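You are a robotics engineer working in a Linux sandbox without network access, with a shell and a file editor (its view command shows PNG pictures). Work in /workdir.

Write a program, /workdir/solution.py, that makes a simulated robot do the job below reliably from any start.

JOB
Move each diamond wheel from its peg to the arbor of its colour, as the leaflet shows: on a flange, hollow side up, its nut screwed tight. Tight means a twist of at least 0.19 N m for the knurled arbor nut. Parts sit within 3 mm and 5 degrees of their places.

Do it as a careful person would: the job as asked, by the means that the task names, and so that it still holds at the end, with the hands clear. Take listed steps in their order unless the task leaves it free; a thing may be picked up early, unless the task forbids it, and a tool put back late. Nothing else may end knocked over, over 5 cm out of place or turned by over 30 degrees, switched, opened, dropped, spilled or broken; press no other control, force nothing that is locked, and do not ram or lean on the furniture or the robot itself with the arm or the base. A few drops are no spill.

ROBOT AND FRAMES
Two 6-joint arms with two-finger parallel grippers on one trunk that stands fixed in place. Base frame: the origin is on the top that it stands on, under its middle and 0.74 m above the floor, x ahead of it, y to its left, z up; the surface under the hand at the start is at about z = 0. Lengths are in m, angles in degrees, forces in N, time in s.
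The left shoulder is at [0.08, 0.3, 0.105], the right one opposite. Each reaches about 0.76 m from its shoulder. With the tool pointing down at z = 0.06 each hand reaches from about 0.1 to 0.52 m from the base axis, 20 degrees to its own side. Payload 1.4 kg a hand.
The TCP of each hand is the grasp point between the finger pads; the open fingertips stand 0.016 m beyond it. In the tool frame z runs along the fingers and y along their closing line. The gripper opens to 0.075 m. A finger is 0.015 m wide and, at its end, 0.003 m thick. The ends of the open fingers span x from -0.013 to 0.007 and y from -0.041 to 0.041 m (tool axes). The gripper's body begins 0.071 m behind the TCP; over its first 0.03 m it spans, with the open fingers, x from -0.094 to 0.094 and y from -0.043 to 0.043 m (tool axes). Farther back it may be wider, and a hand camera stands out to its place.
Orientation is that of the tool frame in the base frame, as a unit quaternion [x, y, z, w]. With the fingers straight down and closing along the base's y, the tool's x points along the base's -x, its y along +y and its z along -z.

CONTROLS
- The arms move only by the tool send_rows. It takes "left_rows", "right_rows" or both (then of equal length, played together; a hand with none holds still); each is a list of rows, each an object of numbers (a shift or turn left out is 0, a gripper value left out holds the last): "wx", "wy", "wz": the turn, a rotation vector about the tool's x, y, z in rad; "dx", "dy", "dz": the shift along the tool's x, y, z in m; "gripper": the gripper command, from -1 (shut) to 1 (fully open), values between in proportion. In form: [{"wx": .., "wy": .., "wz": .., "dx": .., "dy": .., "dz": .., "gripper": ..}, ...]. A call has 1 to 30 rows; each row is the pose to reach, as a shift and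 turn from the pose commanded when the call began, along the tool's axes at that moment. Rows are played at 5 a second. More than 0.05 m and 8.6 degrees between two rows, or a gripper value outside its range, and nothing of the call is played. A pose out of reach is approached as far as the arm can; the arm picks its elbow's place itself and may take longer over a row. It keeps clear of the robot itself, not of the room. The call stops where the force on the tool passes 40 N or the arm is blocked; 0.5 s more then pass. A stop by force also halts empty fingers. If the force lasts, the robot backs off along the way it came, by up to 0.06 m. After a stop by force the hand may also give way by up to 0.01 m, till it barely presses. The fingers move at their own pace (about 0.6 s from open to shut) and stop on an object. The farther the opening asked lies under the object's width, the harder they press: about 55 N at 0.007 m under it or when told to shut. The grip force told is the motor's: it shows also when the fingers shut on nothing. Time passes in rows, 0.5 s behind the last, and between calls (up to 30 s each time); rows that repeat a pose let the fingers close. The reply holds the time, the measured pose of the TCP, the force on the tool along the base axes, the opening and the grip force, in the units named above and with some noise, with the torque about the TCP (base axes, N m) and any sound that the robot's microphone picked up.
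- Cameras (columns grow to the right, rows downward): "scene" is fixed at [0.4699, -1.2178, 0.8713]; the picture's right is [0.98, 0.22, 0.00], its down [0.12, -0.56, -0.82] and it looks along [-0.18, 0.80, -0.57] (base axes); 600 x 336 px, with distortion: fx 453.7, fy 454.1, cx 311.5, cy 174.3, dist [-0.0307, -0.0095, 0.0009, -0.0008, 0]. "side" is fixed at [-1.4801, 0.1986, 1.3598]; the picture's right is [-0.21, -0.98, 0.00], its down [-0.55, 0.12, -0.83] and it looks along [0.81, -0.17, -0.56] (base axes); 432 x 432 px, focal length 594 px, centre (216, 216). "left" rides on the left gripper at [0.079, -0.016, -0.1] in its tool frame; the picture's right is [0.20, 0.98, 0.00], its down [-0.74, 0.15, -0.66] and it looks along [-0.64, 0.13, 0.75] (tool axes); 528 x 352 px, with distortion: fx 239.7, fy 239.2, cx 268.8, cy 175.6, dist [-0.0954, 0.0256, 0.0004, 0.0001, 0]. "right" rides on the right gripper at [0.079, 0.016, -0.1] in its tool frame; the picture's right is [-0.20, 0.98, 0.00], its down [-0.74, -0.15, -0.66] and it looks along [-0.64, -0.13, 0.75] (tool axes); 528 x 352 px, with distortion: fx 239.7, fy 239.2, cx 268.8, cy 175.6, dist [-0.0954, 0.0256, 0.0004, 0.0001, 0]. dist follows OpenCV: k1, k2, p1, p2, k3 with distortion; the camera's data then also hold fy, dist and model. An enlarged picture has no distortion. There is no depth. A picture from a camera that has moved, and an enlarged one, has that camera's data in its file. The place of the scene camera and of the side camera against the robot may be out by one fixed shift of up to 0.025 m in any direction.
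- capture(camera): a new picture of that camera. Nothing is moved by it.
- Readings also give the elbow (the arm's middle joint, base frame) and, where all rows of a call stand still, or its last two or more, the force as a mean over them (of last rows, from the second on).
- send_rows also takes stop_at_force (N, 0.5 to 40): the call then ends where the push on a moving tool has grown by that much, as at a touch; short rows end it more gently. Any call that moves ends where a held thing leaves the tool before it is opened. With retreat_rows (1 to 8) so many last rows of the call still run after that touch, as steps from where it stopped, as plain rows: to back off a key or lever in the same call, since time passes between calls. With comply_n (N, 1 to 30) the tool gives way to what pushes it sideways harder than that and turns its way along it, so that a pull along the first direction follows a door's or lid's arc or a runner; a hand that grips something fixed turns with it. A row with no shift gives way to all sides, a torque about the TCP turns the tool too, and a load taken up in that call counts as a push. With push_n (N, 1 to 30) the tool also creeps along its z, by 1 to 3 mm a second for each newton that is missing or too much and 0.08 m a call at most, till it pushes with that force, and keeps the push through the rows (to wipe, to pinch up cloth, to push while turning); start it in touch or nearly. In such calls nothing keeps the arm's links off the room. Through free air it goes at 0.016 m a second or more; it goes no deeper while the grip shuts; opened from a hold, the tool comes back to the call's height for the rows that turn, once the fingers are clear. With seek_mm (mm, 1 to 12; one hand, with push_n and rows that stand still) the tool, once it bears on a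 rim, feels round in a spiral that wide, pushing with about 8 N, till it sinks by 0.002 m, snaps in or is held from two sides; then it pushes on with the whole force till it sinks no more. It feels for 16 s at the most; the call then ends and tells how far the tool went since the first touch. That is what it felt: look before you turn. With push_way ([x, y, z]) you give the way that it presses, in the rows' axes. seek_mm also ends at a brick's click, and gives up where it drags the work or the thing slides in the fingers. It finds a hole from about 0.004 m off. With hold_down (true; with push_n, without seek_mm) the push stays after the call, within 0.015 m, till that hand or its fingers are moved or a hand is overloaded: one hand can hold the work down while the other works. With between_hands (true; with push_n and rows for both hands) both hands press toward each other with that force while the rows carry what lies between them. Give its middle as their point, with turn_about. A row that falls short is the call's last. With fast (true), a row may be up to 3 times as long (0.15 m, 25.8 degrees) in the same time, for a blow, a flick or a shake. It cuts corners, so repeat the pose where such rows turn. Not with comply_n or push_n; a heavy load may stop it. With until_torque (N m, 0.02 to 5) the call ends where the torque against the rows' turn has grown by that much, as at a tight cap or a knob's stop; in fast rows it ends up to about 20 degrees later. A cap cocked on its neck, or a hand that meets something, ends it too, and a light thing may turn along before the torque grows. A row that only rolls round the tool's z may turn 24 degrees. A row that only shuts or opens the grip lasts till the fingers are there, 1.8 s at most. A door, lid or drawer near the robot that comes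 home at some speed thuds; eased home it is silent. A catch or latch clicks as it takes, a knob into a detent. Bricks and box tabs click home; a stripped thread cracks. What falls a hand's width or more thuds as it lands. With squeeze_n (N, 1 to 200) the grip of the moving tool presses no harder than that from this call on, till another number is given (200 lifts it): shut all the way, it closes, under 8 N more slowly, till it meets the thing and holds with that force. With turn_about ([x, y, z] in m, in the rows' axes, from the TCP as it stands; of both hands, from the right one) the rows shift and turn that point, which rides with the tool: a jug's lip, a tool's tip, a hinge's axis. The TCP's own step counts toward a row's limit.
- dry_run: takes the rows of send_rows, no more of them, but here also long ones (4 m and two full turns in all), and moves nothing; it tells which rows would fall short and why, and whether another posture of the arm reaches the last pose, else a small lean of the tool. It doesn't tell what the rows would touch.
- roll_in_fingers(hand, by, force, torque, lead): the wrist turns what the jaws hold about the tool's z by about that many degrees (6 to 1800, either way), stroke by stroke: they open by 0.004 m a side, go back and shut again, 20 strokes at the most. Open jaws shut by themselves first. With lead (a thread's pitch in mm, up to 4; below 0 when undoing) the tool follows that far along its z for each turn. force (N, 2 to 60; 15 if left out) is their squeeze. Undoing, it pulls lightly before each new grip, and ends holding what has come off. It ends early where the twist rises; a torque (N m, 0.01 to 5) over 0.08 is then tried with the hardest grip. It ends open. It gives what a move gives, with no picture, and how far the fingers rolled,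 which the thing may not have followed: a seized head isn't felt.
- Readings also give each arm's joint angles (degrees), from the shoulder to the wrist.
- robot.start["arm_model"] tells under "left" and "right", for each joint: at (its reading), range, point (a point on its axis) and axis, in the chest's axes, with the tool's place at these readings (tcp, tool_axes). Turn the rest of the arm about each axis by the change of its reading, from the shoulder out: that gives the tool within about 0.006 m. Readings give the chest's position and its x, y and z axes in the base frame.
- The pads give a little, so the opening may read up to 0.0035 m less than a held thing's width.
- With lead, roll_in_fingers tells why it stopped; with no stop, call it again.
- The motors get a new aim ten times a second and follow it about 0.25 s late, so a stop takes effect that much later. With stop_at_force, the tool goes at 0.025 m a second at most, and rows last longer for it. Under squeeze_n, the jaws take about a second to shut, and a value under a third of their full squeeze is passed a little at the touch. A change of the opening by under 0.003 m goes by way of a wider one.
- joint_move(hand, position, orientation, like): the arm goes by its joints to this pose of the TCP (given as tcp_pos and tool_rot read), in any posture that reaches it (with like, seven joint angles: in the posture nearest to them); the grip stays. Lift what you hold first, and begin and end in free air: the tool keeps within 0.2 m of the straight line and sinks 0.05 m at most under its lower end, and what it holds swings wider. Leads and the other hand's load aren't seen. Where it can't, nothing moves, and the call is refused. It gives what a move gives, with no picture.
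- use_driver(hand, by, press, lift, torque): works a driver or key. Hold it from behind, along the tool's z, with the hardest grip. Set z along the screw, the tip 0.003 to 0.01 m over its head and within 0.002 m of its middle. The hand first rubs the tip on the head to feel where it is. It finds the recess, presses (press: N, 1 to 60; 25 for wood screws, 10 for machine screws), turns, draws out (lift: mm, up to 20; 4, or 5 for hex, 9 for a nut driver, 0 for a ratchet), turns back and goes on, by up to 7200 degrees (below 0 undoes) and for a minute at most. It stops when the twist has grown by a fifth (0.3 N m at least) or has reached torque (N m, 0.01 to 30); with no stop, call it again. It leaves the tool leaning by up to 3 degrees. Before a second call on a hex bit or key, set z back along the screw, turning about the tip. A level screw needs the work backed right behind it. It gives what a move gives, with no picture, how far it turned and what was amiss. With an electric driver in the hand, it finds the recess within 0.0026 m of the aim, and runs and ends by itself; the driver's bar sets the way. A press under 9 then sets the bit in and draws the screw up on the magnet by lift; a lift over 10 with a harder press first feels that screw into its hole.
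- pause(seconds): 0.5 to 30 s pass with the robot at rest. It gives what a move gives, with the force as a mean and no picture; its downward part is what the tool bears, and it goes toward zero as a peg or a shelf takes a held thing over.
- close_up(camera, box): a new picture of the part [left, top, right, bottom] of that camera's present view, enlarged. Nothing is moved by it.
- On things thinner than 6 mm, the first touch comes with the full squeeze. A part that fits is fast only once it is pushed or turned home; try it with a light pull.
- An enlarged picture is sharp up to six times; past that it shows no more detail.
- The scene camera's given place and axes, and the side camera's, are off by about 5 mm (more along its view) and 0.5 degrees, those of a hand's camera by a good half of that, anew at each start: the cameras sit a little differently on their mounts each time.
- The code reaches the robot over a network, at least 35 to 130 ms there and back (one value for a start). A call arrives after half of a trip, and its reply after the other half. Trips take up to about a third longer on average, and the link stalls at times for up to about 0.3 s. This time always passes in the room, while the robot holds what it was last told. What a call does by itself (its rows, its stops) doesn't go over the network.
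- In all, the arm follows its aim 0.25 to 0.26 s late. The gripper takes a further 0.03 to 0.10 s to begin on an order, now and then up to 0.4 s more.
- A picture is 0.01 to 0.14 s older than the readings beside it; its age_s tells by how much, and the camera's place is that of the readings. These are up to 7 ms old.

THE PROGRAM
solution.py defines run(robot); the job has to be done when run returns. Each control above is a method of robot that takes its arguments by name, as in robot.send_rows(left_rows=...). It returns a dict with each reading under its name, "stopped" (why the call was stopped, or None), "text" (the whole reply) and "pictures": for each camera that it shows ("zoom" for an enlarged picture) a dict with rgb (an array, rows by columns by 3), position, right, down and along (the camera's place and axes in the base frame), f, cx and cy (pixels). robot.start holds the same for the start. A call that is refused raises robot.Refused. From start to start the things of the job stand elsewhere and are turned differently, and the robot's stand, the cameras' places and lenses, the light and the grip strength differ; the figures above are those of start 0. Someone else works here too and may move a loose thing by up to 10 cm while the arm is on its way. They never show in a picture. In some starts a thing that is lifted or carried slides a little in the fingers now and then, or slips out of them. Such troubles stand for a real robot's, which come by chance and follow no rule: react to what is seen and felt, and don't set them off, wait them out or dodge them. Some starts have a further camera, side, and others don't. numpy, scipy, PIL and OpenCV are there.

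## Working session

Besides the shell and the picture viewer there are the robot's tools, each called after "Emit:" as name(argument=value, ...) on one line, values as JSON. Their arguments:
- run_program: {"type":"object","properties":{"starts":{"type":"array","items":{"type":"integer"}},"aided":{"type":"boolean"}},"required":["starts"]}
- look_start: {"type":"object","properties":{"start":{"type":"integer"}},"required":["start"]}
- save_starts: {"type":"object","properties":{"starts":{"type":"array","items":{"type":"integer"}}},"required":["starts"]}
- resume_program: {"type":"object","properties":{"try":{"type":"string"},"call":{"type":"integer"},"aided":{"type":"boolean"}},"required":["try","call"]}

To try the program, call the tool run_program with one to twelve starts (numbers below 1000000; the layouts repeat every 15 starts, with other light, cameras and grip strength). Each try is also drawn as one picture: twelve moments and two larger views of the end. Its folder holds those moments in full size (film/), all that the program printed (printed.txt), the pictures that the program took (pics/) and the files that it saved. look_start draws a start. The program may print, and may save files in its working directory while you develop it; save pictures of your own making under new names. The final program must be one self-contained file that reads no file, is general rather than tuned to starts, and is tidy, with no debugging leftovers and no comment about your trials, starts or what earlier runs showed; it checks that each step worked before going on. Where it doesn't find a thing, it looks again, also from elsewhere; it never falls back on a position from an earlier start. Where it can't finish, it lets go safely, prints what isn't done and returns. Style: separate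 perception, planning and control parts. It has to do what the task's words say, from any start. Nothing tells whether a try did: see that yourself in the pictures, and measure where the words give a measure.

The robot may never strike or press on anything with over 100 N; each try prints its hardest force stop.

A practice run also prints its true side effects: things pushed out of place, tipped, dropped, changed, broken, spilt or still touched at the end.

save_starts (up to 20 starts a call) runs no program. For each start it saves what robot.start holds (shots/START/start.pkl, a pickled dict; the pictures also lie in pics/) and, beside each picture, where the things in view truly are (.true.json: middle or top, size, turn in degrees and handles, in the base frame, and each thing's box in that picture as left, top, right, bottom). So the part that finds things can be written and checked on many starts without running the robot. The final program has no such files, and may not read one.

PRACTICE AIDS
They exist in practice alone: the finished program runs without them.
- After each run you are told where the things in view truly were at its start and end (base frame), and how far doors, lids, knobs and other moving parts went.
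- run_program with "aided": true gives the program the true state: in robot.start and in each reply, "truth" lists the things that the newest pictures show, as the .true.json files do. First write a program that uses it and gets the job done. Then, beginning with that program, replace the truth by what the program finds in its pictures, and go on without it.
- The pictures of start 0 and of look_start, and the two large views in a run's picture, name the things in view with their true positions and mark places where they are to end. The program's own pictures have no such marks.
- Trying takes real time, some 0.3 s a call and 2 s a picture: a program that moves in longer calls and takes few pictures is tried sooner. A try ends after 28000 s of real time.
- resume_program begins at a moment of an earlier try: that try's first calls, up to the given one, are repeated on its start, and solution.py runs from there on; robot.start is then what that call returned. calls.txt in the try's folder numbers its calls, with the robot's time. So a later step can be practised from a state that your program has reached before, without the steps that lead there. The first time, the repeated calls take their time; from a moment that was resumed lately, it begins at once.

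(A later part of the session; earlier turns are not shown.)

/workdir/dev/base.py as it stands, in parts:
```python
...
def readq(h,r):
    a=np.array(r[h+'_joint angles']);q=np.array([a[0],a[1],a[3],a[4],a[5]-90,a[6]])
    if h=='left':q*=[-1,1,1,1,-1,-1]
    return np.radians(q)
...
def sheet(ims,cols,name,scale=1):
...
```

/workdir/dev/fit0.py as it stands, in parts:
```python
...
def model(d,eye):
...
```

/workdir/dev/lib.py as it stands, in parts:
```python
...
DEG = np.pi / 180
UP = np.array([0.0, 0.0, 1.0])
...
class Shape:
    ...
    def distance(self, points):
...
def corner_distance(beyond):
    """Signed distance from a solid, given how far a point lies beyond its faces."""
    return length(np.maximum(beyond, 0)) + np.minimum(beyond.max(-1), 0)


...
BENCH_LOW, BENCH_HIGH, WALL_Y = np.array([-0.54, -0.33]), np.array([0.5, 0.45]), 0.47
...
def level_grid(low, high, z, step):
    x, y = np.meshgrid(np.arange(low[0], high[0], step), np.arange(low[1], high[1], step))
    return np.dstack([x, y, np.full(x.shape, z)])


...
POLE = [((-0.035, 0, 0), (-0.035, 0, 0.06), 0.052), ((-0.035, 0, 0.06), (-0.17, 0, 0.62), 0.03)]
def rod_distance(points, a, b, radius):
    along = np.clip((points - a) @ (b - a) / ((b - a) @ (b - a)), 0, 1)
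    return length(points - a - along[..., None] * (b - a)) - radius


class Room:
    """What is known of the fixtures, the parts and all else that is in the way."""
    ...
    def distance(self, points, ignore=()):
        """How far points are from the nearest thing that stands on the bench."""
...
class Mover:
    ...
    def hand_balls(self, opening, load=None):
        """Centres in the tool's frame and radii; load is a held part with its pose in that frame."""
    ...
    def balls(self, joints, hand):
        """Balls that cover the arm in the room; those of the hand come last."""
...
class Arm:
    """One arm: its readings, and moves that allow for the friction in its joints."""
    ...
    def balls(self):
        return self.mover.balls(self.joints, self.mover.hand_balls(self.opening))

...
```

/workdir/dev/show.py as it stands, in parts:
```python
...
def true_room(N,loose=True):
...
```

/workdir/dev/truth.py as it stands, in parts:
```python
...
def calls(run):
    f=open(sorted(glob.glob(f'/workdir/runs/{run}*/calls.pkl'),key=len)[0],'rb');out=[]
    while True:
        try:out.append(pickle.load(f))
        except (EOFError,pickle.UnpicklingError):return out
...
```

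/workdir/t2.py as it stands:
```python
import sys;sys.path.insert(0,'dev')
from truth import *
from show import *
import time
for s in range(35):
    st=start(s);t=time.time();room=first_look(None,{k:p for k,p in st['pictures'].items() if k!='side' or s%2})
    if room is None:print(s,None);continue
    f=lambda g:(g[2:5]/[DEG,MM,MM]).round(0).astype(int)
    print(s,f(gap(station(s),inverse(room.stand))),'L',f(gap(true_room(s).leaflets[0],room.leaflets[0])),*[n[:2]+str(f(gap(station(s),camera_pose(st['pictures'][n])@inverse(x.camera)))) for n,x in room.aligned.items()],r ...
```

```bash
cd /workdir; ls runs; ls dev; cat dev/truth.py dev/show.py dev/log.py; cat dev/base.py | head -60; cat dev/t2.py; cat dev/idents.py dev/slips.py; ls runs/014_start9 | head -30
```

```text
002_start13
003_start13
004_start13
005_start10
005_start13
006_start13
007_start13
009_start13
010_start13
011_start13
012_start0
013_start0
013_start1
013_start12
013_start3
013_start7
013_start9
014_start1
014_start11
014_start12
014_start2
014_start3
014_start4
014_start7
014_start9
015_start2
R.pkl
V.pkl
V1.pkl
Z.pkl
__pycache__
base.py
body.pkl
cal0.py
cal1.py
ed.py
exp1.py
fit0.py
fit1.py
idents.py
lib.py
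log.py
ortho.py
show.py
slips.py
t.py
t2.py
truth.py
wrap.py
from base import *
import json,glob
def things(s):
    d={}
    for f in [f for k in range(s%15,200,15) for f in glob.glob(f'/workdir/shots/{k}/pics/*.true.json')]:
        for t in json.load(open(f))['things']:
            if not any(t['name']==u['name'] and np.linalg.norm(np.subtract(t['centre'],u['centre']))<.005 for u in d.values()):d[(t['name'],tuple(t['centre']))]=t
    return list(d.values())
def station(s):
    tr={t['name']:t for t in things(s)};g=tr['green diamond wheel']
    return T(Rz(np.radians(round(g['yaw']/45)*45)),g['centre'][:2]+[0])@T(p=(0,-.145,0))
def start(s):return pickle.load(open(f'/workdir/shots/{s}/start.pkl','rb'))
def calls(run):
    f=open(sorted(glob.glob(f'/workdir/runs/{run}*/calls.pkl'),key=len)[0],'rb');out=[]
    while True:
        try:out.append(pickle.load(f))
        except (EOFError,pickle.UnpicklingError):return out
def commands(C,h):
    import lib
    cmd=None;out=[]
    for n,(k,kw,r) in enumerate(C):
        if isinstance(r,str):continue
        if k=='joint_move' and kw['hand']==h:cmd=T(Ro.from_quat(kw['orientation']).as_matrix(),kw['position']);P=[cmd]
        elif k=='send_rows' and h+'_rows' in kw:P=[cmd@T(ex([w['wx'],w['wy'],w['wz']]),[w['dx'],w['dy'],w['dz']]) for w in kw[h+'_rows']];cmd=P[-1]
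        else:continue
        out.append((n,r['time'],lib.solve_joints(inv(lib.FEET[h])@np.array(P)),lib.solve_joints(inv(lib.FEET[h])@readT(h,r)),readq(h,r),r))
    return out
from lib import *
from base import sheet
def overlay(view,camera,bodies,poses=None,scale=1,gamma=.7):
    im=(255*np.clip(view.rgb/255,0,1)**gamma).astype(np.uint8)
    if scale!=1:im=cv2.resize(im,None,fx=scale,fy=scale,interpolation=cv2.INTER_CUBIC)
    for c in cv2.findContours(view.blocked,cv2.RETR_LIST,cv2.CHAIN_APPROX_SIMPLE)[0]:cv2.polylines(im,[((c+.5)*scale).astype(np.int32)],True,(0,160,255))
    rows,o=visible_edges(camera[:3,3],bodies,[poses[b] if poses else b.pose for b in bodies],range(len(bodies)))
    X=local(camera,rows[:,:3]);X=X[view.shows(X)]
    for u in (view.project(X)+.5)*scale:cv2.rectangle(im,(int(u[0]-.5),int(u[1]-.5)),(int(u[0]+.5),int(u[1]+.5)),(255,255,0),-1)
    return im
def true_room(N,loose=True):
    import truth as TR
    S=TR.station(N);room=Room(inverse(S));tr=TR.things(N)
    room.leaflets=[inverse(S)@hinge(2,t['yaw']*DEG,t['centre'][:2]+[0]) for t in tr if 'magazine leaflet' in t['name']]
    for peg,c in zip(room.pegs,(2,1,0)):
        w=Body('wheel',WHEEL,shift(z=PEG_SEAT)@peg.pose,c,SEATED);w.seat=peg;room.parts.append(w)
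    for t in tr:
        for k,sh in(('flange',FLANGE),('nut',NUT)):
            if loose and k in t['name']:room.parts.append(Body(k,sh,shift(*local(S,t['centre'])[:2]),None,LOOSE))
    return room
import time,pickle,lib,numpy as np,cv2
from show import overlay
F=open('log.txt','w');T0=time.time()
def log(*a):print(f'{time.time()-T0:5.0f}',*a,file=F,flush=True)
def mm(x):return (np.asarray(x)*1e3).round(1)
def dg(x):return np.degrees(x).round(2)
class Rec:
    def __init__(s,r):s.r=r;s.start=r.start;s.Refused=r.Refused;s.f=open('calls.pkl','wb');pickle.dump(('start',{},r.start),s.f);s.n=0;s.last=r.start
    def __getattr__(s,k):
        def f(**kw):
            s.n+=1
            try:r=getattr(s.r,k)(**kw)
            except s.Refused as e:log('REFUSED',s.n,k,e);pickle.dump((k,kw,str(e)),s.f);raise
            pickle.dump((k,kw,r),s.f);s.f.flush();s.last=r
            if r.get('stopped'):log('STOP',s.n,k,r['stopped'])
            return r
        return f
def truth(robot,name,near,S):
    ts=[t for t in robot.last.get('truth',[]) if name in t['name']]
    if not ts:return None
    t=min(ts,key=lambda t:np.linalg.norm(lib.local(S,t['centre'])-near));return mm(lib.local(S,t['centre'])),t['tilt'],t['yaw']
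import numpy as np, cv2, pickle
from scipy.spatial.transform import Rotation as Ro
np.set_printoptions(precision=4,suppress=True,linewidth=170)
BASE={'left':np.array([0.06,0.3,0]),'right':np.array([0.06,-0.3,0])}
def Rx(a):c,s=np.cos(a),np.sin(a);return np.array([[1,0,0],[0,c,-s],[0,s,c]])
def Ry(a):c,s=np.cos(a),np.sin(a);return np.array([[c,0,s],[0,1,0],[-s,0,c]])
def Rz(a):c,s=np.cos(a),np.sin(a);return np.array([[c,-s,0],[s,c,0],[0,0,1]])
def T(R=np.eye(3),p=(0,0,0)):
    M=np.eye(4);M[:3,:3]=R;M[:3,3]=p;return M
inv=np.linalg.inv
def rv(R):return Ro.from_matrix(R[:3,:3]).as_rotvec()
def ex(v):return Ro.from_rotvec(v).as_matrix()
LO=np.radians([-148,-88,2,-88,-88,-118]);HI=np.radians([148,118,175,88,88,118])
def frames(h,q):
    F=[T(Rz(q[0]),BASE[h])]
    F.append(F[-1]@T(Ry(q[1]),(0.02,0,0.105)))
    F.append(F[-1]@T(Ry(q[2]),(0,0,0.264)))
    F.append(F[-1]@T(Ry(q[3]),(-0.06,0,0.245)))
    F.append(F[-1]@T(Rx(q[4]),(0,0,0.074)))
    F.append(F[-1]@T(Rz(q[5])))
    F.append(F[-1]@T(p=(0.044,0,0.1663)))
    return F
def fk(h,q):return frames(h,q)[-1]
def ik(h,M):
    W=M[:3,3]-M[:3,:3]@[0.044,0,0.1663]-BASE[h]
    q0=np.arctan2(W[1],W[0]);R=Rz(-q0)@M[:3,:3];z=R[:,2]
    q4=-np.arcsin(np.clip(z[1],-1,1));pitch=np.arctan2(z[0],z[2])%(2*np.pi)
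    Q=(Ry(pitch)@Rx(q4)).T@R;q5=np.arctan2(Q[1,0],Q[0,0])
    r=np.hypot(W[0],W[1])-0.02-0.074*np.sin(pitch);u=W[2]-0.105-0.074*np.cos(pitch)
    a,b=0.264,np.hypot(.06,.245)
    c=(r*r+u*u-a*a-b*b)/(2*a*b)
    if abs(c)>1:return None
    e=np.arccos(c);q1=np.arctan2(r,u)-np.arctan2(b*np.sin(e),a+b*c);q2=e+np.arctan2(.06,.245)
    return np.array([q0,q1,q2,pitch-q1-q2,q4,q5])
def ok(q,m=0):return q is not None and (q>=LO+np.radians(m)).all() and (q<=HI-np.radians(m)).all()
def readq(h,r):
    a=np.array(r[h+'_joint angles']);q=np.array([a[0],a[1],a[3],a[4],a[5]-90,a[6]])
    if h=='left':q*=[-1,1,1,1,-1,-1]
    return np.radians(q)
def like(h,q):
    a=np.degrees(q)*([-1,1,1,1,-1,-1] if h=='left' else 1)
    return [float(x) for x in (a[0],a[1],0,a[2],a[3],a[4]+90,a[5])]
def readT(h,r):return T(Ro.from_quat(r[h+'_tool_rot']).as_matrix(),r[h+'_tcp_pos'])
def down(yaw,tilt=0,side=0):
    return Rz(yaw)@Ry(np.pi-tilt)@Rx(side)
def camT(p):return T(Ro.from_matrix(np.array([p['right'],p['down'],p['along']]).T).as_matrix(),p['position'])
def row(A,B,**k):
    D=inv(A)@B;w=rv(D)
    return dict(dx=D[0,3],dy=D[1,3],dz=D[2,3],wx=w[0],wy=w[1],wz=w[2],**k)
def jmove(robot,h,q):
    M=fk(h,q)
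    return robot.joint_move(hand=h,position=M[:3,3].tolist(),orientation=Ro.from_matrix(M[:3,:3]).as_quat().tolist(),like=like(h,q))
def project(p,C,X):
    Y=(np.asarray(X)-C[:3,3])@C[:3,:3]
    x,y=Y[...,0]/Y[...,2],Y[...,1]/Y[...,2]
    if 'dist' in p:
        k1,k2,p1,p2,k3=p['dist'];r2=x*x+y*y;g=1+r2*(k1+r2*(k2+r2*k3))
        x,y=x*g+2*p1*x*y+p2*(r2+2*x*x),y*g+p1*(r2+2*y*y)+2*p2*x*y
    return np.stack([p['f']*x+p['cx']-.5,p.get('fy',p['f'])*y+p['cy']-.5],-1)
def sheet(ims,cols,name,scale=1):
from lib import *
import pickle,re,truth as TR
np.set_printoptions(suppress=True,linewidth=200,precision=3)
out,other=pickle.load(open('../runs/015_start2/dry.pkl','rb'))
free=[];hit=[];oth=[]
for qs,t in out:
    m2=re.search(r"row (\d+)",t);k=int(m2.group(1))-1 if m2 else 30
    if k>3:free+=list(qs[max(2,k-2):k])
    if k>3 and "body" in t:hit.append((qs[k]+qs[k-1])/2)
    if k>3 and "other arm" in t:oth.append((qs[k]+qs[k-1])/2)
free=np.array(free);hit=np.array(hit);oth=np.array(oth)
class R:start=TR.start(2)
room=Room(np.eye(4));arm=Arm(R,'right',room);arm.model.values[:]=0;b=Arm(R,'left',room);b.reading=other
hand=arm.mover.hand_balls(.075)
H,r=arm.mover.balls(hit,hand);O,_=arm.mover.balls(oth,hand);c,s=b.balls()
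def parts(P):
    foot=np.stack([P[...,0]-.06,P[...,1]-.3,P[...,2]],-1)
    return np.array([rod_distance(P,np.array(a),np.array(b),rr) for a,b,rr in POLE]+[corner_distance(abs(foot)-(.04,.102,.012)),rod_distance(foot,0*UP,.1*UP,.055)]+[(length(P[...,None,:]-c)-s).min(-1)])-r
for nm,P in(('body',H),('other',O)):
    D=parts(P);w=D.min(2).argmin(0);print(nm)
    for k in range(5):
        if (w==k).any():
            print(k,(w==k).sum(),np.percentile(D[k,w==k].min(1),[0,10,50,90,100]))
            for i in np.flatnonzero(w==k)[np.argsort(-D[k,w==k].min(1))[:4]]:j=D[k,i].argmin();print('    ',j,P[i,j],r[j],D[:,i].min(1),((hit if nm=='body' else oth)[i]/DEG).round())
print(other/DEG,len(r))
from base import *
import re,glob,sys
ims=[];tr=[]
for d in sorted(glob.glob(f'/workdir/runs/{sys.argv[1]}*')):
  for l in open(d+'/log.txt'):
    m=re.search(r'#(\d+) t\d+ +ident ([\w ]+) \[.*?\] ([\d.]+) \(\(\[.*?\]\), \(([\d.]+)\)\)(?: true-seen \[(.*?)\])?',l)
    if not m:continue
    s=float(m.group(3));err=np.linalg.norm(np.array(m.group(5).split(),float)) if m.group(5) else 99
    if err<8:tr.append(s)
    if (s>.47 and (err>8 or float(m.group(4))>5)) or (err<25 and s<.55):
        im=cv2.imread(f'{d}/o/{int(m.group(1)):04}_ident.jpg')[...,::-1];h,w=im.shape[:2];c=min(w,int(h*1.3));im=cv2.resize(im[:,(w-c)//2:(w+c)//2],(260,200));cv2.putText(im,f'{d.split("start")[1]}#{m.group(1)} {s} e{err:.0f}',(5,15),0,.5,(255,0,0),2);ims.append(im)
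print(len(ims),np.percentile(tr,[0,5,25,50,100]));sheet(ims[:36],6,'/workdir/v/a.png')
from base import *
import re,glob,sys,truth as TR,lib
for d in sorted(glob.glob(f'/workdir/runs/{sys.argv[1]}*')):
  N=int(d.split('start')[1]);S=TR.station(N);out=[];C=None;takes=0
  for l in open(d+'/log.txt'):
    takes+='== put' in l
    m=re.search(r'#(\d+) t\d+ LOAD ([\w ]+) (True|False) ([\d.]+) .*slip \[(.*?)\] \[(.*?)\]',l)
    if m:
        a,b=[np.array(m.group(i).split(),float) for i in(5,6)]
        if np.linalg.norm(a)>5 or np.linalg.norm(b)>3.5 or m.group(3)=='False':out.append(f'#{m.group(1)} {m.group(2)} {m.group(4)} {a.round()} {b.round()}')
    m=re.search(r'PLAN ([\w ]+) \[',l)
    if m:kind=m.group(1)
    m=re.search(r'STOP (\d+) .*left the tool',l)
    if m:
        C=C or TR.calls(d.split('/')[-1]);n=int(m.group(1));o=f'#{n} DROP {kind}'
        h='left' if 'left_rows' in C[n][1] else 'right';p=lib.local(S,C[n][2][h+'_tcp_pos']);o+=f' tcp{(p*1e3).round()}'
        for k in (2,6,12):
            ts=[t for t in C[min(n+k,len(C)-1)][2].get('truth',[]) if all(w in t['name'] for w in kind.split()) and 'leaflet' not in t['name']]
            if ts:t=min(ts,key=lambda t:np.linalg.norm(lib.local(S,t['centre'])-p));o+=f" {(lib.local(S,t['centre'])*1e3).round()} {t['tilt']}"
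        out.append(o)
  print(N,takes,*[re.sub(' +',' ',o).replace('. ',' ').replace('.]',']') for o in out],sep='\n   ' if out else ' ')
calls.pkl
calls.txt
film
film.png
log.txt
o
pics
printed.txt
solution.py
```

View /workdir/start0/pics/000_scene.png

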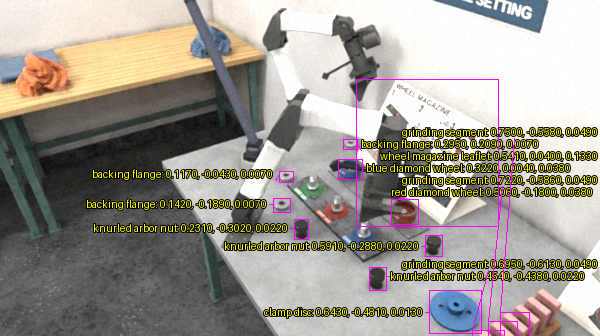

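```bash
cd /workdir/dev; python t2.py; cat t.py; cat ../solution.py; python - <<'E'
import pickle
out,other=pickle.load(open('../runs/015_start2/dry.pkl','rb'))
import collections,re
c=collections.Counter(re.sub(r'[-\d.]+','N',t)[:330] for q,t in out)
for k,v in c.most_common(6):print(v,k)
E
```

```text
body
0 78 [-0.017  0.     0.017  0.028  0.106]
     27 [ 0.089 -0.113  0.115] 0.018000000000000002 [0.106 0.117 0.303 0.332 0.264] [ 63. -23. 138.  65.   0.  51.]
     9 [ 0.137 -0.075  0.03 ] 0.048 [0.088 0.113 0.225 0.257 0.224] [ 71.  28. 137.  69.  21.  36.]
     46 [ 0.051 -0.096  0.122] 0.033 [0.058 0.074 0.272 0.287 0.223] [ 87. -20. 143.  57.   0. -79.]
     25 [ 0.054 -0.03   0.096] 0.018000000000000002 [0.03  0.051 0.191 0.192 0.135] [ 81.   5. 119.  56.   0. -32.]
1 119 [-0.019 -0.008  0.009  0.022  0.04 ]
     48 [0.041 0.018 0.179] 0.033 [0.044 0.04  0.15  0.146 0.056] [ 87.  15.  97.  68.   0. -68.]
     48 [ 0.034 -0.012  0.199] 0.033 [0.051 0.038 0.219 0.213 0.097] [ 87.   2. 107.  71.   0. -30.]
     48 [ 0.015 -0.011  0.261] 0.033 [0.085 0.033 0.262 0.237 0.072] [ 91.   2.  93.  85.   0. -26.]
     46 [ 0.011 -0.026  0.252] 0.033 [0.081 0.03  0.23  0.236 0.095] [  93.   -4.  101.   83.    0. -108.]
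2 14 [-0.004  0.001  0.011  0.024  0.029]
     11 [0.102 0.211 0.043] 0.0022 [0.086 0.098 0.029 0.041 0.071] [ 71.  35.  88.  34. -24.  54.]
     21 [0.071 0.167 0.023] 0.0075 [0.042 0.064 0.025 0.055 0.029] [ 85.  35.  86.  59.   0. 108.]
     25 [0.058 0.169 0.04 ] 0.018000000000000002 [0.023 0.034 0.022 0.037 0.036] [ 83.  42.  82.  61. -25.  58.]
     11 [0.097 0.199 0.036] 0.0022 [0.106 0.11  0.022 0.024 0.03 ] [79. 59. 33. 88.  0. 51.]
3 4 [0.008 0.008 0.01  0.014 0.015]
     25 [0.115 0.231 0.088] 0.018000000000000002 [0.16  0.141 0.019 0.015 0.031] [ 75.  48.  66.  39. -21. -30.]
     48 [0.126 0.226 0.104] 0.033 [0.113 0.106 0.019 0.011 0.025] [79. 64. 32. 83.  0. -9.]
     22 [0.115 0.252 0.118] 0.012 [0.088 0.101 0.044 0.008 0.011] [81. 45. 56. 57.  4. 29.]
     46 [0.147 0.261 0.103] 0.033 [0.142 0.118 0.031 0.008 0.025] [ 79.  54.  57.  48.   1. -85.]
4 21 [-0.013 -0.003  0.006  0.018  0.025]
     9 [0.1   0.162 0.189] 0.048 [0.028 0.05  0.074 0.066 0.025] [ 85.  36.  79.  75. -14. -53.]
     9 [0.04  0.089 0.325] 0.048 [0.071 0.022 0.201 0.173 0.022] [ 93.  14.  81.  85.   0. -53.]
     9 [0.141 0.214 0.176] 0.048 [0.093 0.113 0.043 0.035 0.018] [ 81.  48.  63.  69.   0. -13.]
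     30 [0.008 0.143 0.307] 0.0022 [0.146 0.014 0.246 0.189 0.014] [ 97. -13. 105.  32. -13. -94.]
other
3 5 [-0.006 -0.002  0.007  0.01   0.013]
     48 [0.148 0.279 0.143] 0.033 [0.124 0.116 0.087 0.013 0.022] [ 77.  62.  34.  39. -10. -79.]
     48 [0.15  0.302 0.132] 0.033 [0.121 0.115 0.081 0.007 0.029] [ 77.  63.  39.  22. -14. -80.]
     25 [0.13  0.263 0.113] 0.018000000000000002 [0.128 0.118 0.045 0.007 0.018] [ 77.  61.  32.  65.  -4. -17.]
     24 [0.118 0.262 0.109] 0.012 [0.13  0.13  0.055 0.003 0.019] [77. 51. 49. 48. -6. 17.]
4 147 [-0.029 -0.017 -0.002  0.024  0.048]
     46 [0.078 0.085 0.375] 0.033 [0.195 0.113 0.245 0.184 0.048] [ 81.   0.  86.  46. -12. -94.]
     46 [0.077 0.093 0.365] 0.033 [0.146 0.08  0.235 0.164 0.044] [ 83.   3.  82.  57. -22. -56.]
     43 [0.094 0.158 0.341] 0.018000000000000002 [0.19  0.127 0.213 0.143 0.034] [ 79.   8.  82.  44. -20. -94.]
     25 [0.04  0.107 0.352] 0.018000000000000002 [0.152 0.037 0.273 0.223 0.03 ] [ 85.  14.  58.  84. -13.  35.]
[ 60.236 -30.321  74.33   80.432  -0.621   0.302] 57
import sys,time;sys.path.insert(0,'/workdir/dev')
from lib import *
import truth as TR
from show import true_room
class R:pass
for N in map(int,sys.argv[1:]):
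    r=R();r.start=TR.start(N);room=true_room(N);job=Job(r,room);t=time.time()
    a,b=job.arms
    for x,y in((a,b),(b,a)):x.mover.other_arm=y.mover.balls(y.mover.rest_posture(),y.mover.hand_balls(FULL_OPENING))
    print('==',N,a.name,np.round(a.mover.rest_posture()/DEG),np.round(b.mover.rest_posture()/DEG))
    for kind in SHAPES:
        for i in range(8):
            ch=job.choices(kind)
            if not ch:break
            part,arbor=ch[0];t=time.time();tr=plan_transfer(room,job.arms,part,arbor)
            if tr is None:print('  NONE',part,part.at,arbor);break
            print('  ',part,np.round(part.at,2)[:2],arbor if tr.goal.arbor else np.round(tr.goal.pose[:2,3],2),tr.arm.name,round(tr.cost,2),round(tr.pick.grip.tilt/DEG),round(tr.pick.opening/MM),np.round(tr.pick.joints/DEG),f'{time.time()-t:.1f}s',end=' ')
            room.place(part,tr.goal.pose)
            if kind=='nut' and tr.goal.arbor:
                w=plan_stroke(a.mover,part,arbor);print('stroke',len(w),w and round(w[0].grip.tilt/DEG),end='')
            print()
import sys;sys.path.insert(0,'/workdir/dev')
from wrap import *
def run(robot):
    room=first_look(robot.start['pictures']);job=Job(robot,room)
    a,b=job.arms
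    b.mover.other_arm=a.balls();b.travel_to(b.mover.rest_posture());a.mover.other_arm=b.balls()
    a.travel_to(np.array([55,20,75,75,0,0])*DEG);a.relax()
    T0=FEET[a.name]@link_poses(a.command)[-1];rng=np.random.default_rng(0);out=[];t=time.time()
    while time.time()-t<240:
        q=rng.uniform((60,-25,30,20,-25,-110),(60,65,145,85,25,110))*DEG
        if rng.random()<.6:q[3]=np.pi-q[1]-q[2];q[4]=0
        T=link_poses(q)[-1]
        if joint_room(q)<0 or not 0<T[2,3]<.3 or T[2,2]>-.5:continue
        qs=np.vstack([np.linspace(a.command,q,4)[1:],[q+np.eye(6)[0]*k*2*DEG for k in range(1,28)]])
        mv=gap(np.eye(4),inverse(T0)@FEET[a.name]@link_poses(qs)[-1])
        try:r=robot.dry_run(**{a.name+'_rows':[dict(zip(("wx","wy","wz","dx","dy","dz"),m.tolist())) for m in mv]})
        except robot.Refused as e:r={'text':'REF '+str(e)}
        out.append((qs,r['text']))
    pickle.dump((out,b.reading),open('dry.pkl','wb'));print(len(out),list(r),out[0][1][:500])
28 right hand would fall short: row N, N, N, N, N, N, N, N, N, N, N, N, N, N, N (row N: the arm would meet the other arm; short by N m and N degrees; no clear posture reaches the last pose from here; it does with the tool turned by [N, N, N] degrees about the base axes)
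26 every row is in reach
18 right hand would fall short: row N, N, N, N, N, N, N, N, N, N, N, N, N, N (row N: the arm would meet the other arm; short by N m and N degrees; no clear posture reaches the last pose from here; it does with the tool turned by [N, N, N] degrees about the base axes)
17 right hand would fall short: row N, N, N, N, N, N, N, N, N, N, N, N, N, N, N (row N: the arm would meet the other arm; short by N m and N degrees; no clear posture reaches the last pose from here)
16 right hand would fall short: row N, N, N, N, N, N, N, N, N, N, N, N, N, N (row N: the arm would meet the robot's body; short by N m and N degrees; no clear posture reaches the last pose from here)
15 right hand would fall short: row N, N, N, N, N, N, N, N, N, N, N, N, N, N (row N: the arm would meet the other arm; short by N m and N degrees; no clear posture reaches the last pose from here)
```

```bash
cd /workdir; for r in 1 2 11; do echo == $r; grep -E "STOP|REFUSED" runs/014_start$r/log.txt | head -3 | cut -c1-330; done; python dev/slips.py 014 2>&1 | head -50
```

```text
== 1
  196 REFUSED 97 joint_move it found no way there; nothing moved
  196 REFUSED 98 joint_move it found no way there; nothing moved
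  198 REFUSED 99 joint_move it found no way there; nothing moved
== 2
  173 REFUSED 88 joint_move it found no way there; nothing moved
  173 REFUSED 89 joint_move it found no way there; nothing moved
  173 REFUSED 90 joint_move it found no way there; nothing moved
== 11
  218 STOP 113 joint_move stopped (right hand): the arm was blocked (hand on the robot's body); the commanded pose is now the measured one
  239 STOP 128 joint_move stopped (right hand): the arm was blocked (hand on the robot's body); the commanded pose is now the measured one
  262 STOP 143 joint_move stopped (right hand): the arm was blocked (hand on the robot's body); the commanded pose is now the measured one
1
   3
   #95 flange 0.76 [ 0 -2 -0] [ 5 -0 4]
11 6
12
   9
   #156 green wheel 0.79 [-2 7 0] [ 2 0 -2]
2 2
3
   12
   #357 nut 0.88 [-1 2 0] [ 3 1 -2]
   #403 nut 0.61 [-1 2 0] [ 5 1 -6]
4
   8
   #159 red wheel 0.79 [-1 6 0] [ 0 -1 -0]
   #185 nut 0.75 [-0 1 0] [ 4 1 -6]
7
   9
   #162 red wheel 0.84 [ 1 5 -0] [-0 0 -2]
   #445 nut 0.77 [ 0 -0 -0] [ 4 1 -5]
9
   10
   #166 DROP blue wheel tcp[117 44 147] [158 73 26] 7 [158 73 26] 7 [158 73 26] 7
   #179 DROP red wheel tcp[ -1 58 142] [124 221 18] 6 [124 221 18] 6 [124 221 18] 6
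   #441 DROP nut tcp[ 200 -139 75] [ 204 -144 22] 0 [ 204 -144 22] 0 [ 204 -144 22] 0
   #461 DROP nut tcp[191 83 173] [166 221 19] 90 [166 221 19] 90 [166 221 19] 90
```

```bash
cd /workdir; ./lg 014_start11 104 116; echo; ./lg 014_start1 90 98; echo; ./lg 014_start2 82 89; cd dev; python - <<'E'
import truth as TR,re
for r,ns in(('014_start11',(112,113)),('014_start1',(96,)),('014_start2',(87,))):
    C=TR.calls(r)
    for n in ns:
        t=C[n][2]['text'] if not isinstance(C[n][2],str) else C[n][2]
        print(r,n,C[n][0],t[:700].split('\n')[0:2])
E
```

```text
#105 t138  mv r [-0.1 1.2 -9.5 8.3 0. -0.1] err [-0.1 -0.8 0.4 -1.1 0.1 -0. ] [-1. 3. 4.4] F [0.0, -0.9, -1.4] tw -0.01 w 74.8
#105 t138 STEP flange
#105 t138 PLAN flange [-377.9 53.8 0. ] -> red arbor ('right', (0.67), (-15.0), (75.0), ([ 81., 45., 61., 74., -16., 77.]), ([ 0., 0., 28.])) 0.2s
#105 t138 == take
#105 t138  route 2 [ 81. 45. 61. 74. -16. 77.] 0.0s
#106 t139 PRINT Setback: the right arm was stopped: out of reach.
#106 t139 STEP
#108 t143  mv r [-0.1 0.6 -8.4 7.8 0. -0.1] err [-0.1 -0.7 -0.2 0.3 0. -0. ] [ 0.9 -0.2 5.8] F [-1.7, -8.3, -3.5] tw -0.03 w 74.8
#108 t143 STEP flange
#108 t143 PLAN flange [-377.9 53.8 0. ] -> red arbor ('right', (0.67), (-15.0), (75.0), ([ 81., 45., 61., 74., -16., 77.]), ([ 0., 0., 28.])) 0.3s
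#108 t143 == take
#108 t143  route 2 [ 81. 45. 61. 74. -16. 77.] 0.0s
#109 t144 PRINT Setback: the right arm was stopped: out of reach.
#109 t144 STEP
#111 t148  mv r [-0.1 0.6 -8.4 7.8 0. -0.1] err [-0. -0.5 0.1 0.1 0.1 -0. ] [ 0.9 -0.4 3.4] F [-0.5, -7.0, -1.8] tw -0.02 w 74.8
#111 t148 STEP flange
#111 t148 PLAN flange [-377.9 53.8 0. ] -> red arbor ('right', (0.67), (-15.0), (75.0), ([ 81., 45., 61., 74., -16., 77.]), ([ 0., 0., 28.])) 0.4s
#111 t148 == take
#111 t148  route 2 [ 81. 45. 61. 74. -16. 77.] 0.1s
#112 t150 PRINT Setback: the right arm was stopped: out of reach.
#112 t150 STEP
#114 t154  mv r [-0.1 0.2 -7.6 7.4 0. -0.1] err [-0.1 0. -0.2 0.3 -0.1 -0.1] [0.6 0. 0.9] F [0.0, -3.5, -1.9] tw -0.03 w 74.8
#114 t154 STEP flange
#114 t154 PLAN flange [-377.9 53.8 0. ] -> red arbor ('right', (0.67), (-15.0), (75.0), ([ 81., 45., 61., 74., -16., 77.]), ([ 0., 0., 28.])) 0.4s
#114 t154 == take
#114 t154  route 3 [ 81. 45. 61. 74. -16. 77.] 0.1s
#115 t155 PRINT Setback: the right arm was stopped: out of reach.
#115 t155 STEP

#90 t143  mv r [ 0. -0.1 0. 0. 0. 0. ] err [-0. 0.1 -0.1 0.1 -0. -0. ] [ 0.3 -0.1 -1. ] F [0.1, 0.5, -0.2] tw -0.02 w 74.9
#90 t143  trim True [-0.8 -0.7 -1.2]
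#91 t145  jaws 0.0 48.8
#92 t148  mv r [-0.1 0.6 -8.5 7.8 -0. -0. ] err [-0. -0.2 1.8 0.8 -0. -0. ] [ 2.6 -8.5 -11.5] F [0.9, 2.1, -1.1] tw 0.01 w 48.8
#92 t148 == put
#92 t148  route 3 [ 85. -15. 141. 12. -0. 2.] 0.5s
#93 t153  mv r [ 25.6 -73.7 100.5 -29.2 1.8 2.6] err [ 0. -0.5 -0. 1.2 -0.1 -0.1] [ 2.2 -3.1 0.2] F [1.3, -1.5, 0.9] tw -0.05 w 47.6
#95 t153  look r True [-0.23 -0.11 -0.09] [ 0.8 -1.4 -0.1] 0.2s
#95 t153 LOAD flange True 0.76 [-295.9 -65.4 24.9] slip [ 0.07 -1.53 -0.06] [ 4.9 -0.2 4.2] lean 0.63 true-seen [ 1.7 1.2 -0.9] tilt 0 yaw -23.0
#95 t153 == lower
#96 t154 PRINT Setback: the right arm was stopped: out of reach.
#96 t154 STEP
#97 t154 PRINT Setback: it found no way there; nothing moved.
#97 t154 STEP
#98 t154 PRINT Setback: it found no way there; nothing moved.
#98 t154 STEP flange
#98 t154 PLAN flange [-295.9 -65.4 24.9] -> green arbor ('right', (0.0), (0.0), (75.0), ([84., 17., 95., 65., -3., 0.]), ([-130., 0., 28.])) 0.5s
#98 t154 == take
#98 t154  route 2 [84. 17. 95. 65. -3. 0.] 0.2s

#82 t126  mv r [ 0. 0.2 -7.6 7.4 0. 0. ] err [-0.1 -0.2 -0.4 0.6 0.2 0.4] [1. 0.2 2.7] F [-0.3, 1.2, 0.1] tw 0.08 w 74.7
#82 t126 STEP flange
#82 t126 PLAN flange [-408.1 3.6 -0. ] -> green arbor ('right', (0.41), (-5.0), (75.0), ([86., 36., 74., 62., -4., 98.]), ([-130., 0., 28.])) 0.4s
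#82 t126 == take
#82 t126  route 2 [86. 36. 74. 62. -4. 98.] 0.1s
#83 t128 PRINT Setback: the right arm was stopped: out of reach.
#83 t128 STEP
#85 t130 PRINT Setback: the right arm was stopped: out of reach.
#85 t130 STEP
#87 t132 PRINT Setback: the right arm was stopped: out of reach.
#87 t132 STEP flange
#87 t132 PLAN flange [-408.1 3.6 -0. ] -> green arbor ('right', (0.41), (-5.0), (75.0), ([86., 36., 74., 62., -4., 98.]), ([-130., 0., 28.])) 0.3s
#87 t132 == take
#87 t132  route 4 [86. 36. 74. 62. -4. 98.] 0.1s
#88 t132 PRINT Setback: it found no way there; nothing moved.
#88 t132 STEP
#89 t132 PRINT Setback: it found no way there; nothing moved.
#89 t132 STEP
014_start11 112 send_rows ['time: 150.2', 'left_tcp_pos: [0.1529, 0.4639, 0.3763]']
014_start11 113 joint_move ['time: 150.9', 'left_tcp_pos: [0.1525, 0.464, 0.3763]']
014_start1 96 send_rows ['time: 154.4', 'left_tcp_pos: [0.1547, 0.4648, 0.3775]']
014_start2 87 send_rows ['time: 131.8', 'left_tcp_pos: [0.1527, 0.464, 0.3761]']
```

```bash
cd /workdir/dev; cat > maps.py <<'E'
from lib import *
import truth as TR
from show import true_room
from base import sheet
ims=[]
for N in range(15):
    room=true_room(N);g=level_grid((-.62,-.42),(.55,.47),.006,.003)
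    d=room.distance(g);d2=room.distance(g+UP*.024)
    im=np.full(d.shape+(3,),230,np.uint8);im[~((g[...,:2]>BENCH_LOW)&(g[...,:2]<BENCH_HIGH)).all(-1)]=180;im[d<0]=(120,120,255);im[d2<0]=(0,0,0)
    im=im[::-1].copy();cv2.putText(im,str(N),(5,20),0,.7,(255,0,0),2);ims.append(im)
sheet(ims,4,'/workdir/v/a.png')
E
python maps.py
```

```text
(no output)
```

View /workdir/v/a.png

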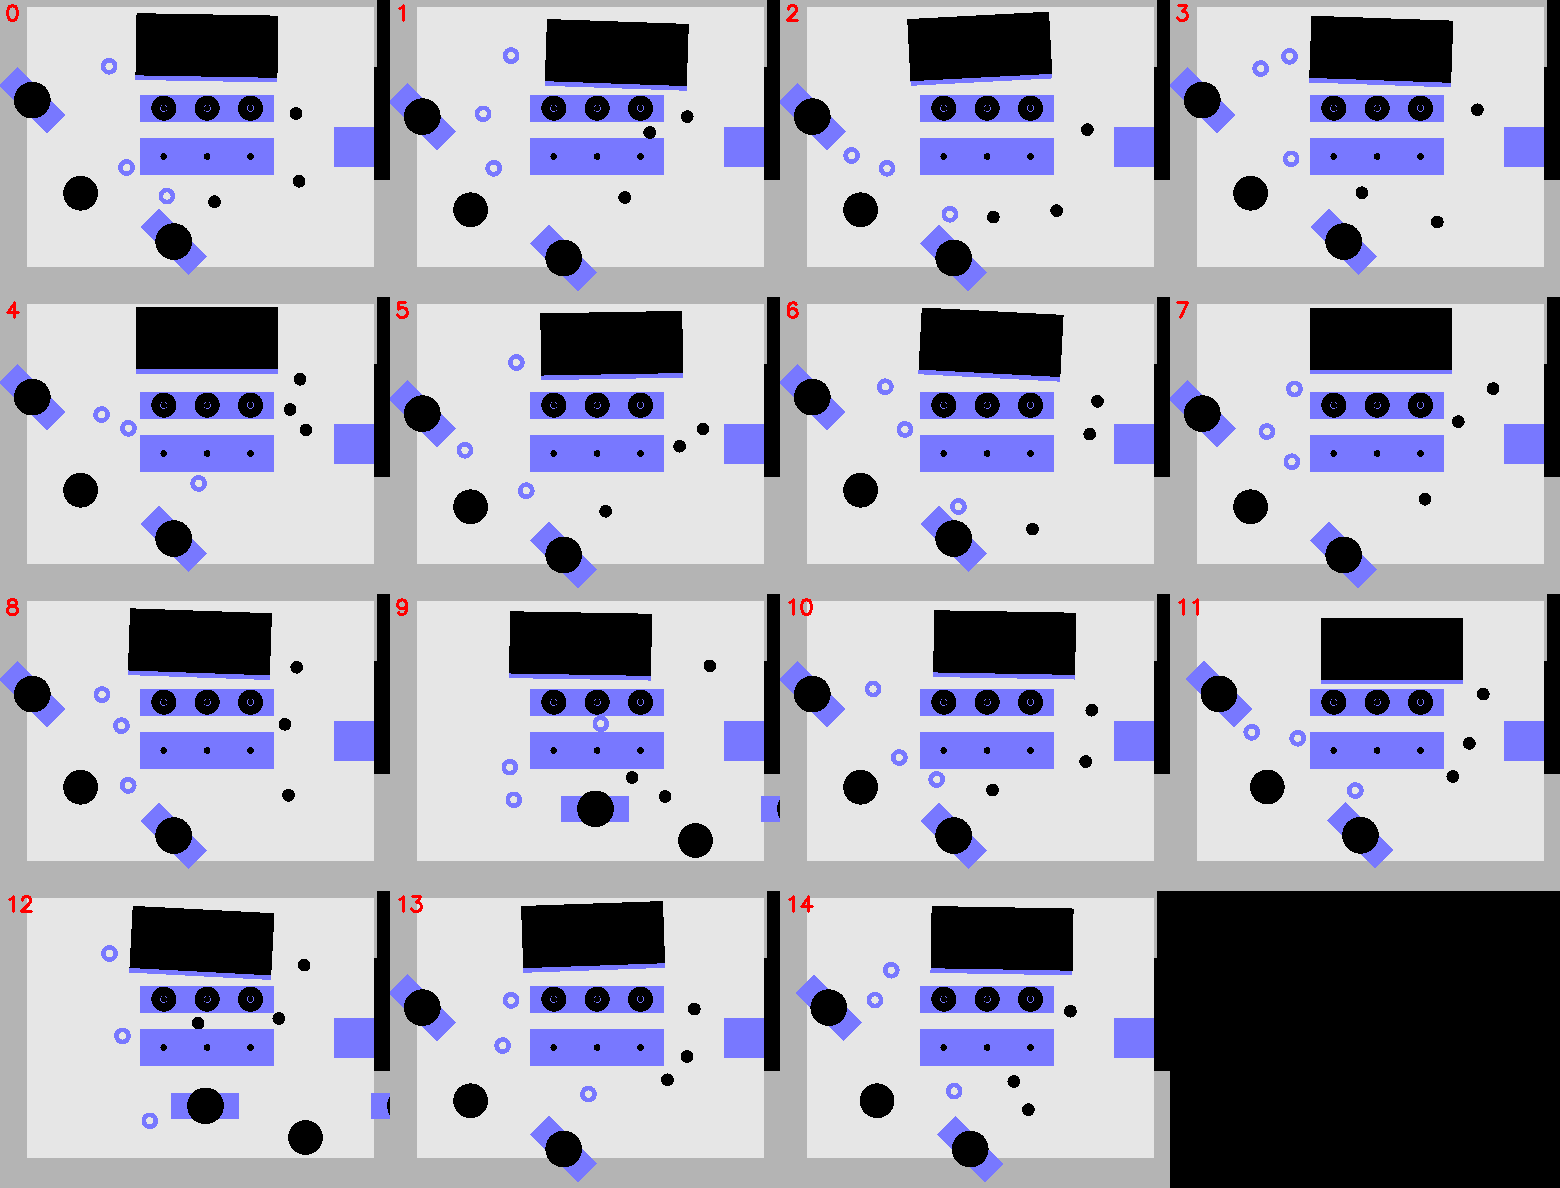

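```bash
cd /workdir/dev; cat > t3.py <<'E'
from lib import *
import pickle,re,truth as TR
from base import readq
np.set_printoptions(suppress=True,linewidth=200,precision=3)
for r,ns in(('014_start11',(106,109,112,113)),('014_start1',(96,)),('014_start2',(83,85,87,))):
    C=TR.calls(r)
    class R:start=C[0][2]
    room=Room(np.eye(4));arm=Arm(R,'right',room);arm.model.values[:]=0
    for n in ns:
        rep=C[n][2];q=readq('right',rep);t=[l for l in rep['text'].split('\n') if not re.match('(left|right|chest|time|truth)',l)]
        P,rr=arm.mover.balls(q,arm.mover.hand_balls(rep['right_gripper_width']))
        foot=np.stack([P[...,0]-.06,abs(P[...,1])-.3,P[...,2]],-1)
        D=np.array([rod_distance(P,np.array(a),np.array(b),r_) for a,b,r_ in POLE]+[corner_distance(abs(foot)-(.04,.102,.012)),rod_distance(foot,0*UP,.1*UP,.055)])-rr
        D[:,0]=1
        print(r,n,(q/DEG).round(),D.min(1),D.argmin(1),P[D.min(0).argmin()],str(t)[:260])
E
python t3.py; ls ../runs/014_start11/film
```

```text
014_start11 106 [ 81.  45.  58.  78. -16.  77.] [0.082 0.104 0.049 0.031] [33 33 10 26] [0.086 0.202 0.122] []
014_start11 109 [ 81.  45.  58.  78. -16.  77.] [0.082 0.104 0.048 0.03 ] [33 33 10 26] [0.086 0.202 0.122] []
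014_start11 112 [ 81.  45.  60.  76. -16.  77.] [0.08  0.102 0.039 0.03 ] [33 42 10 27] [0.061 0.199 0.119] []
014_start11 113 [ 81.  45.  60.  76. -16.  77.] [0.079 0.101 0.039 0.03 ] [33 33 10 27] [0.061 0.199 0.118] ['stops so far: 1', "stopped (right hand): the arm was blocked (hand on the robot's body); the commanded pose is now the measured one"]
014_start1 96 [ 85. -14. 141.  12.  -1.   2.] [0.02  0.04  0.072 0.044] [27 51 56  1] [ 0.045 -0.018  0.097] []
014_start2 83 [85. 35. 70. 65. -4. 96.] [0.084 0.098 0.061 0.028] [45 45 10 24] [0.057 0.208 0.123] []
014_start2 85 [85. 35. 65. 71. -4. 97.] [0.094 0.102 0.083 0.034] [42 45 10 15] [0.048 0.209 0.106] []
014_start2 87 [85. 35. 65. 71. -4. 97.] [0.094 0.102 0.083 0.034] [42 45 10 15] [0.049 0.209 0.106] []
00_0s.png
01_32s.png
02_56s.png
03_94s.png
04_135s.png
05_169s.png
06_243s.png
07_302s.png
08_421s.png
09_584s.png
10_652s.png
11_754s.png
```

View /workdir/runs/014_start11/film.png

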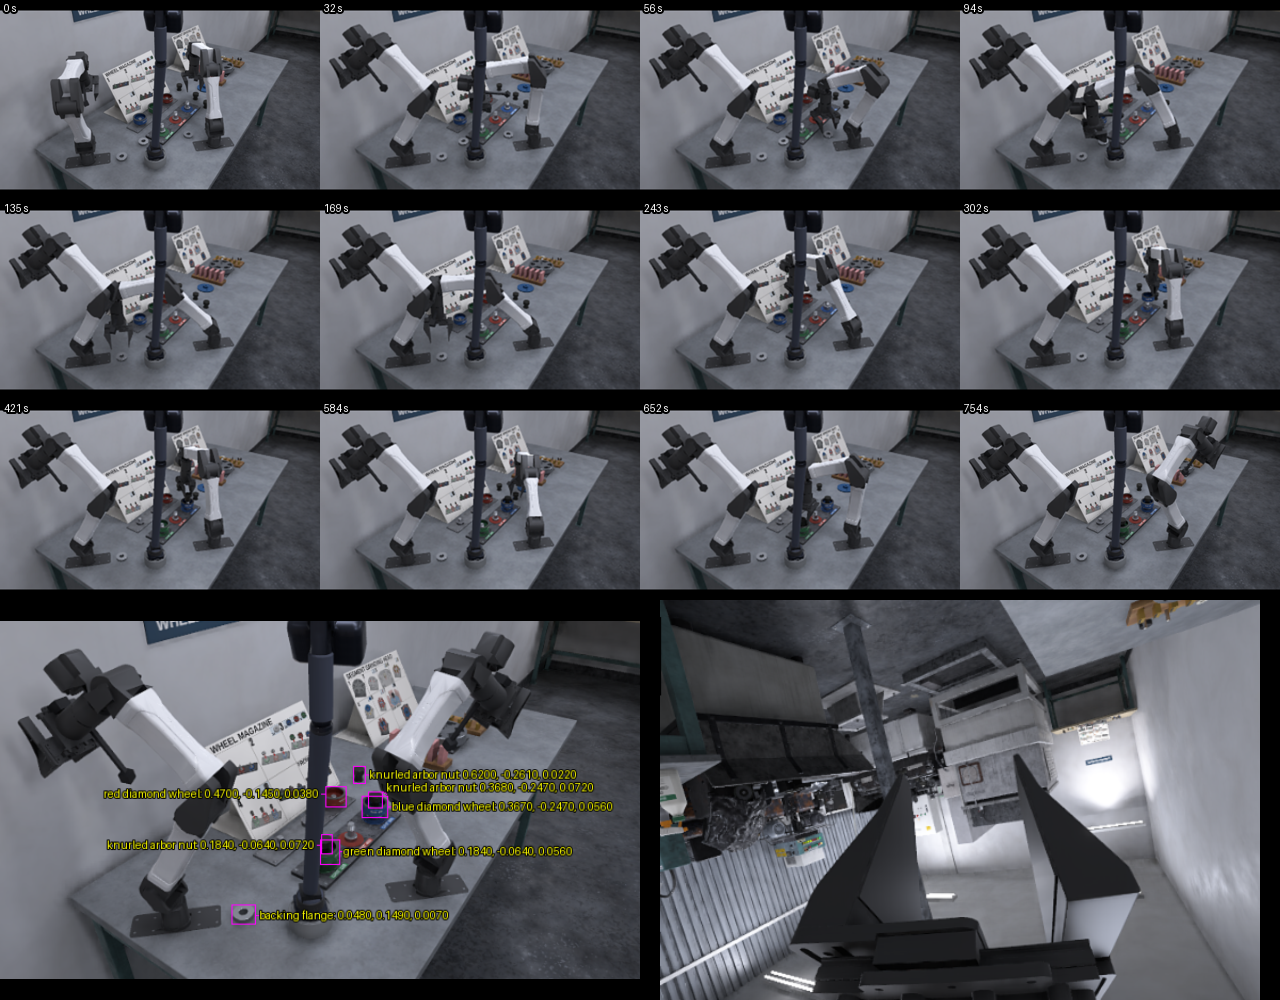

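```bash
cd /workdir/dev; python idents.py 014; cp lib.py lib014.py
```

```text
69 [0.38 0.5  0.61 0.66 0.86]
```

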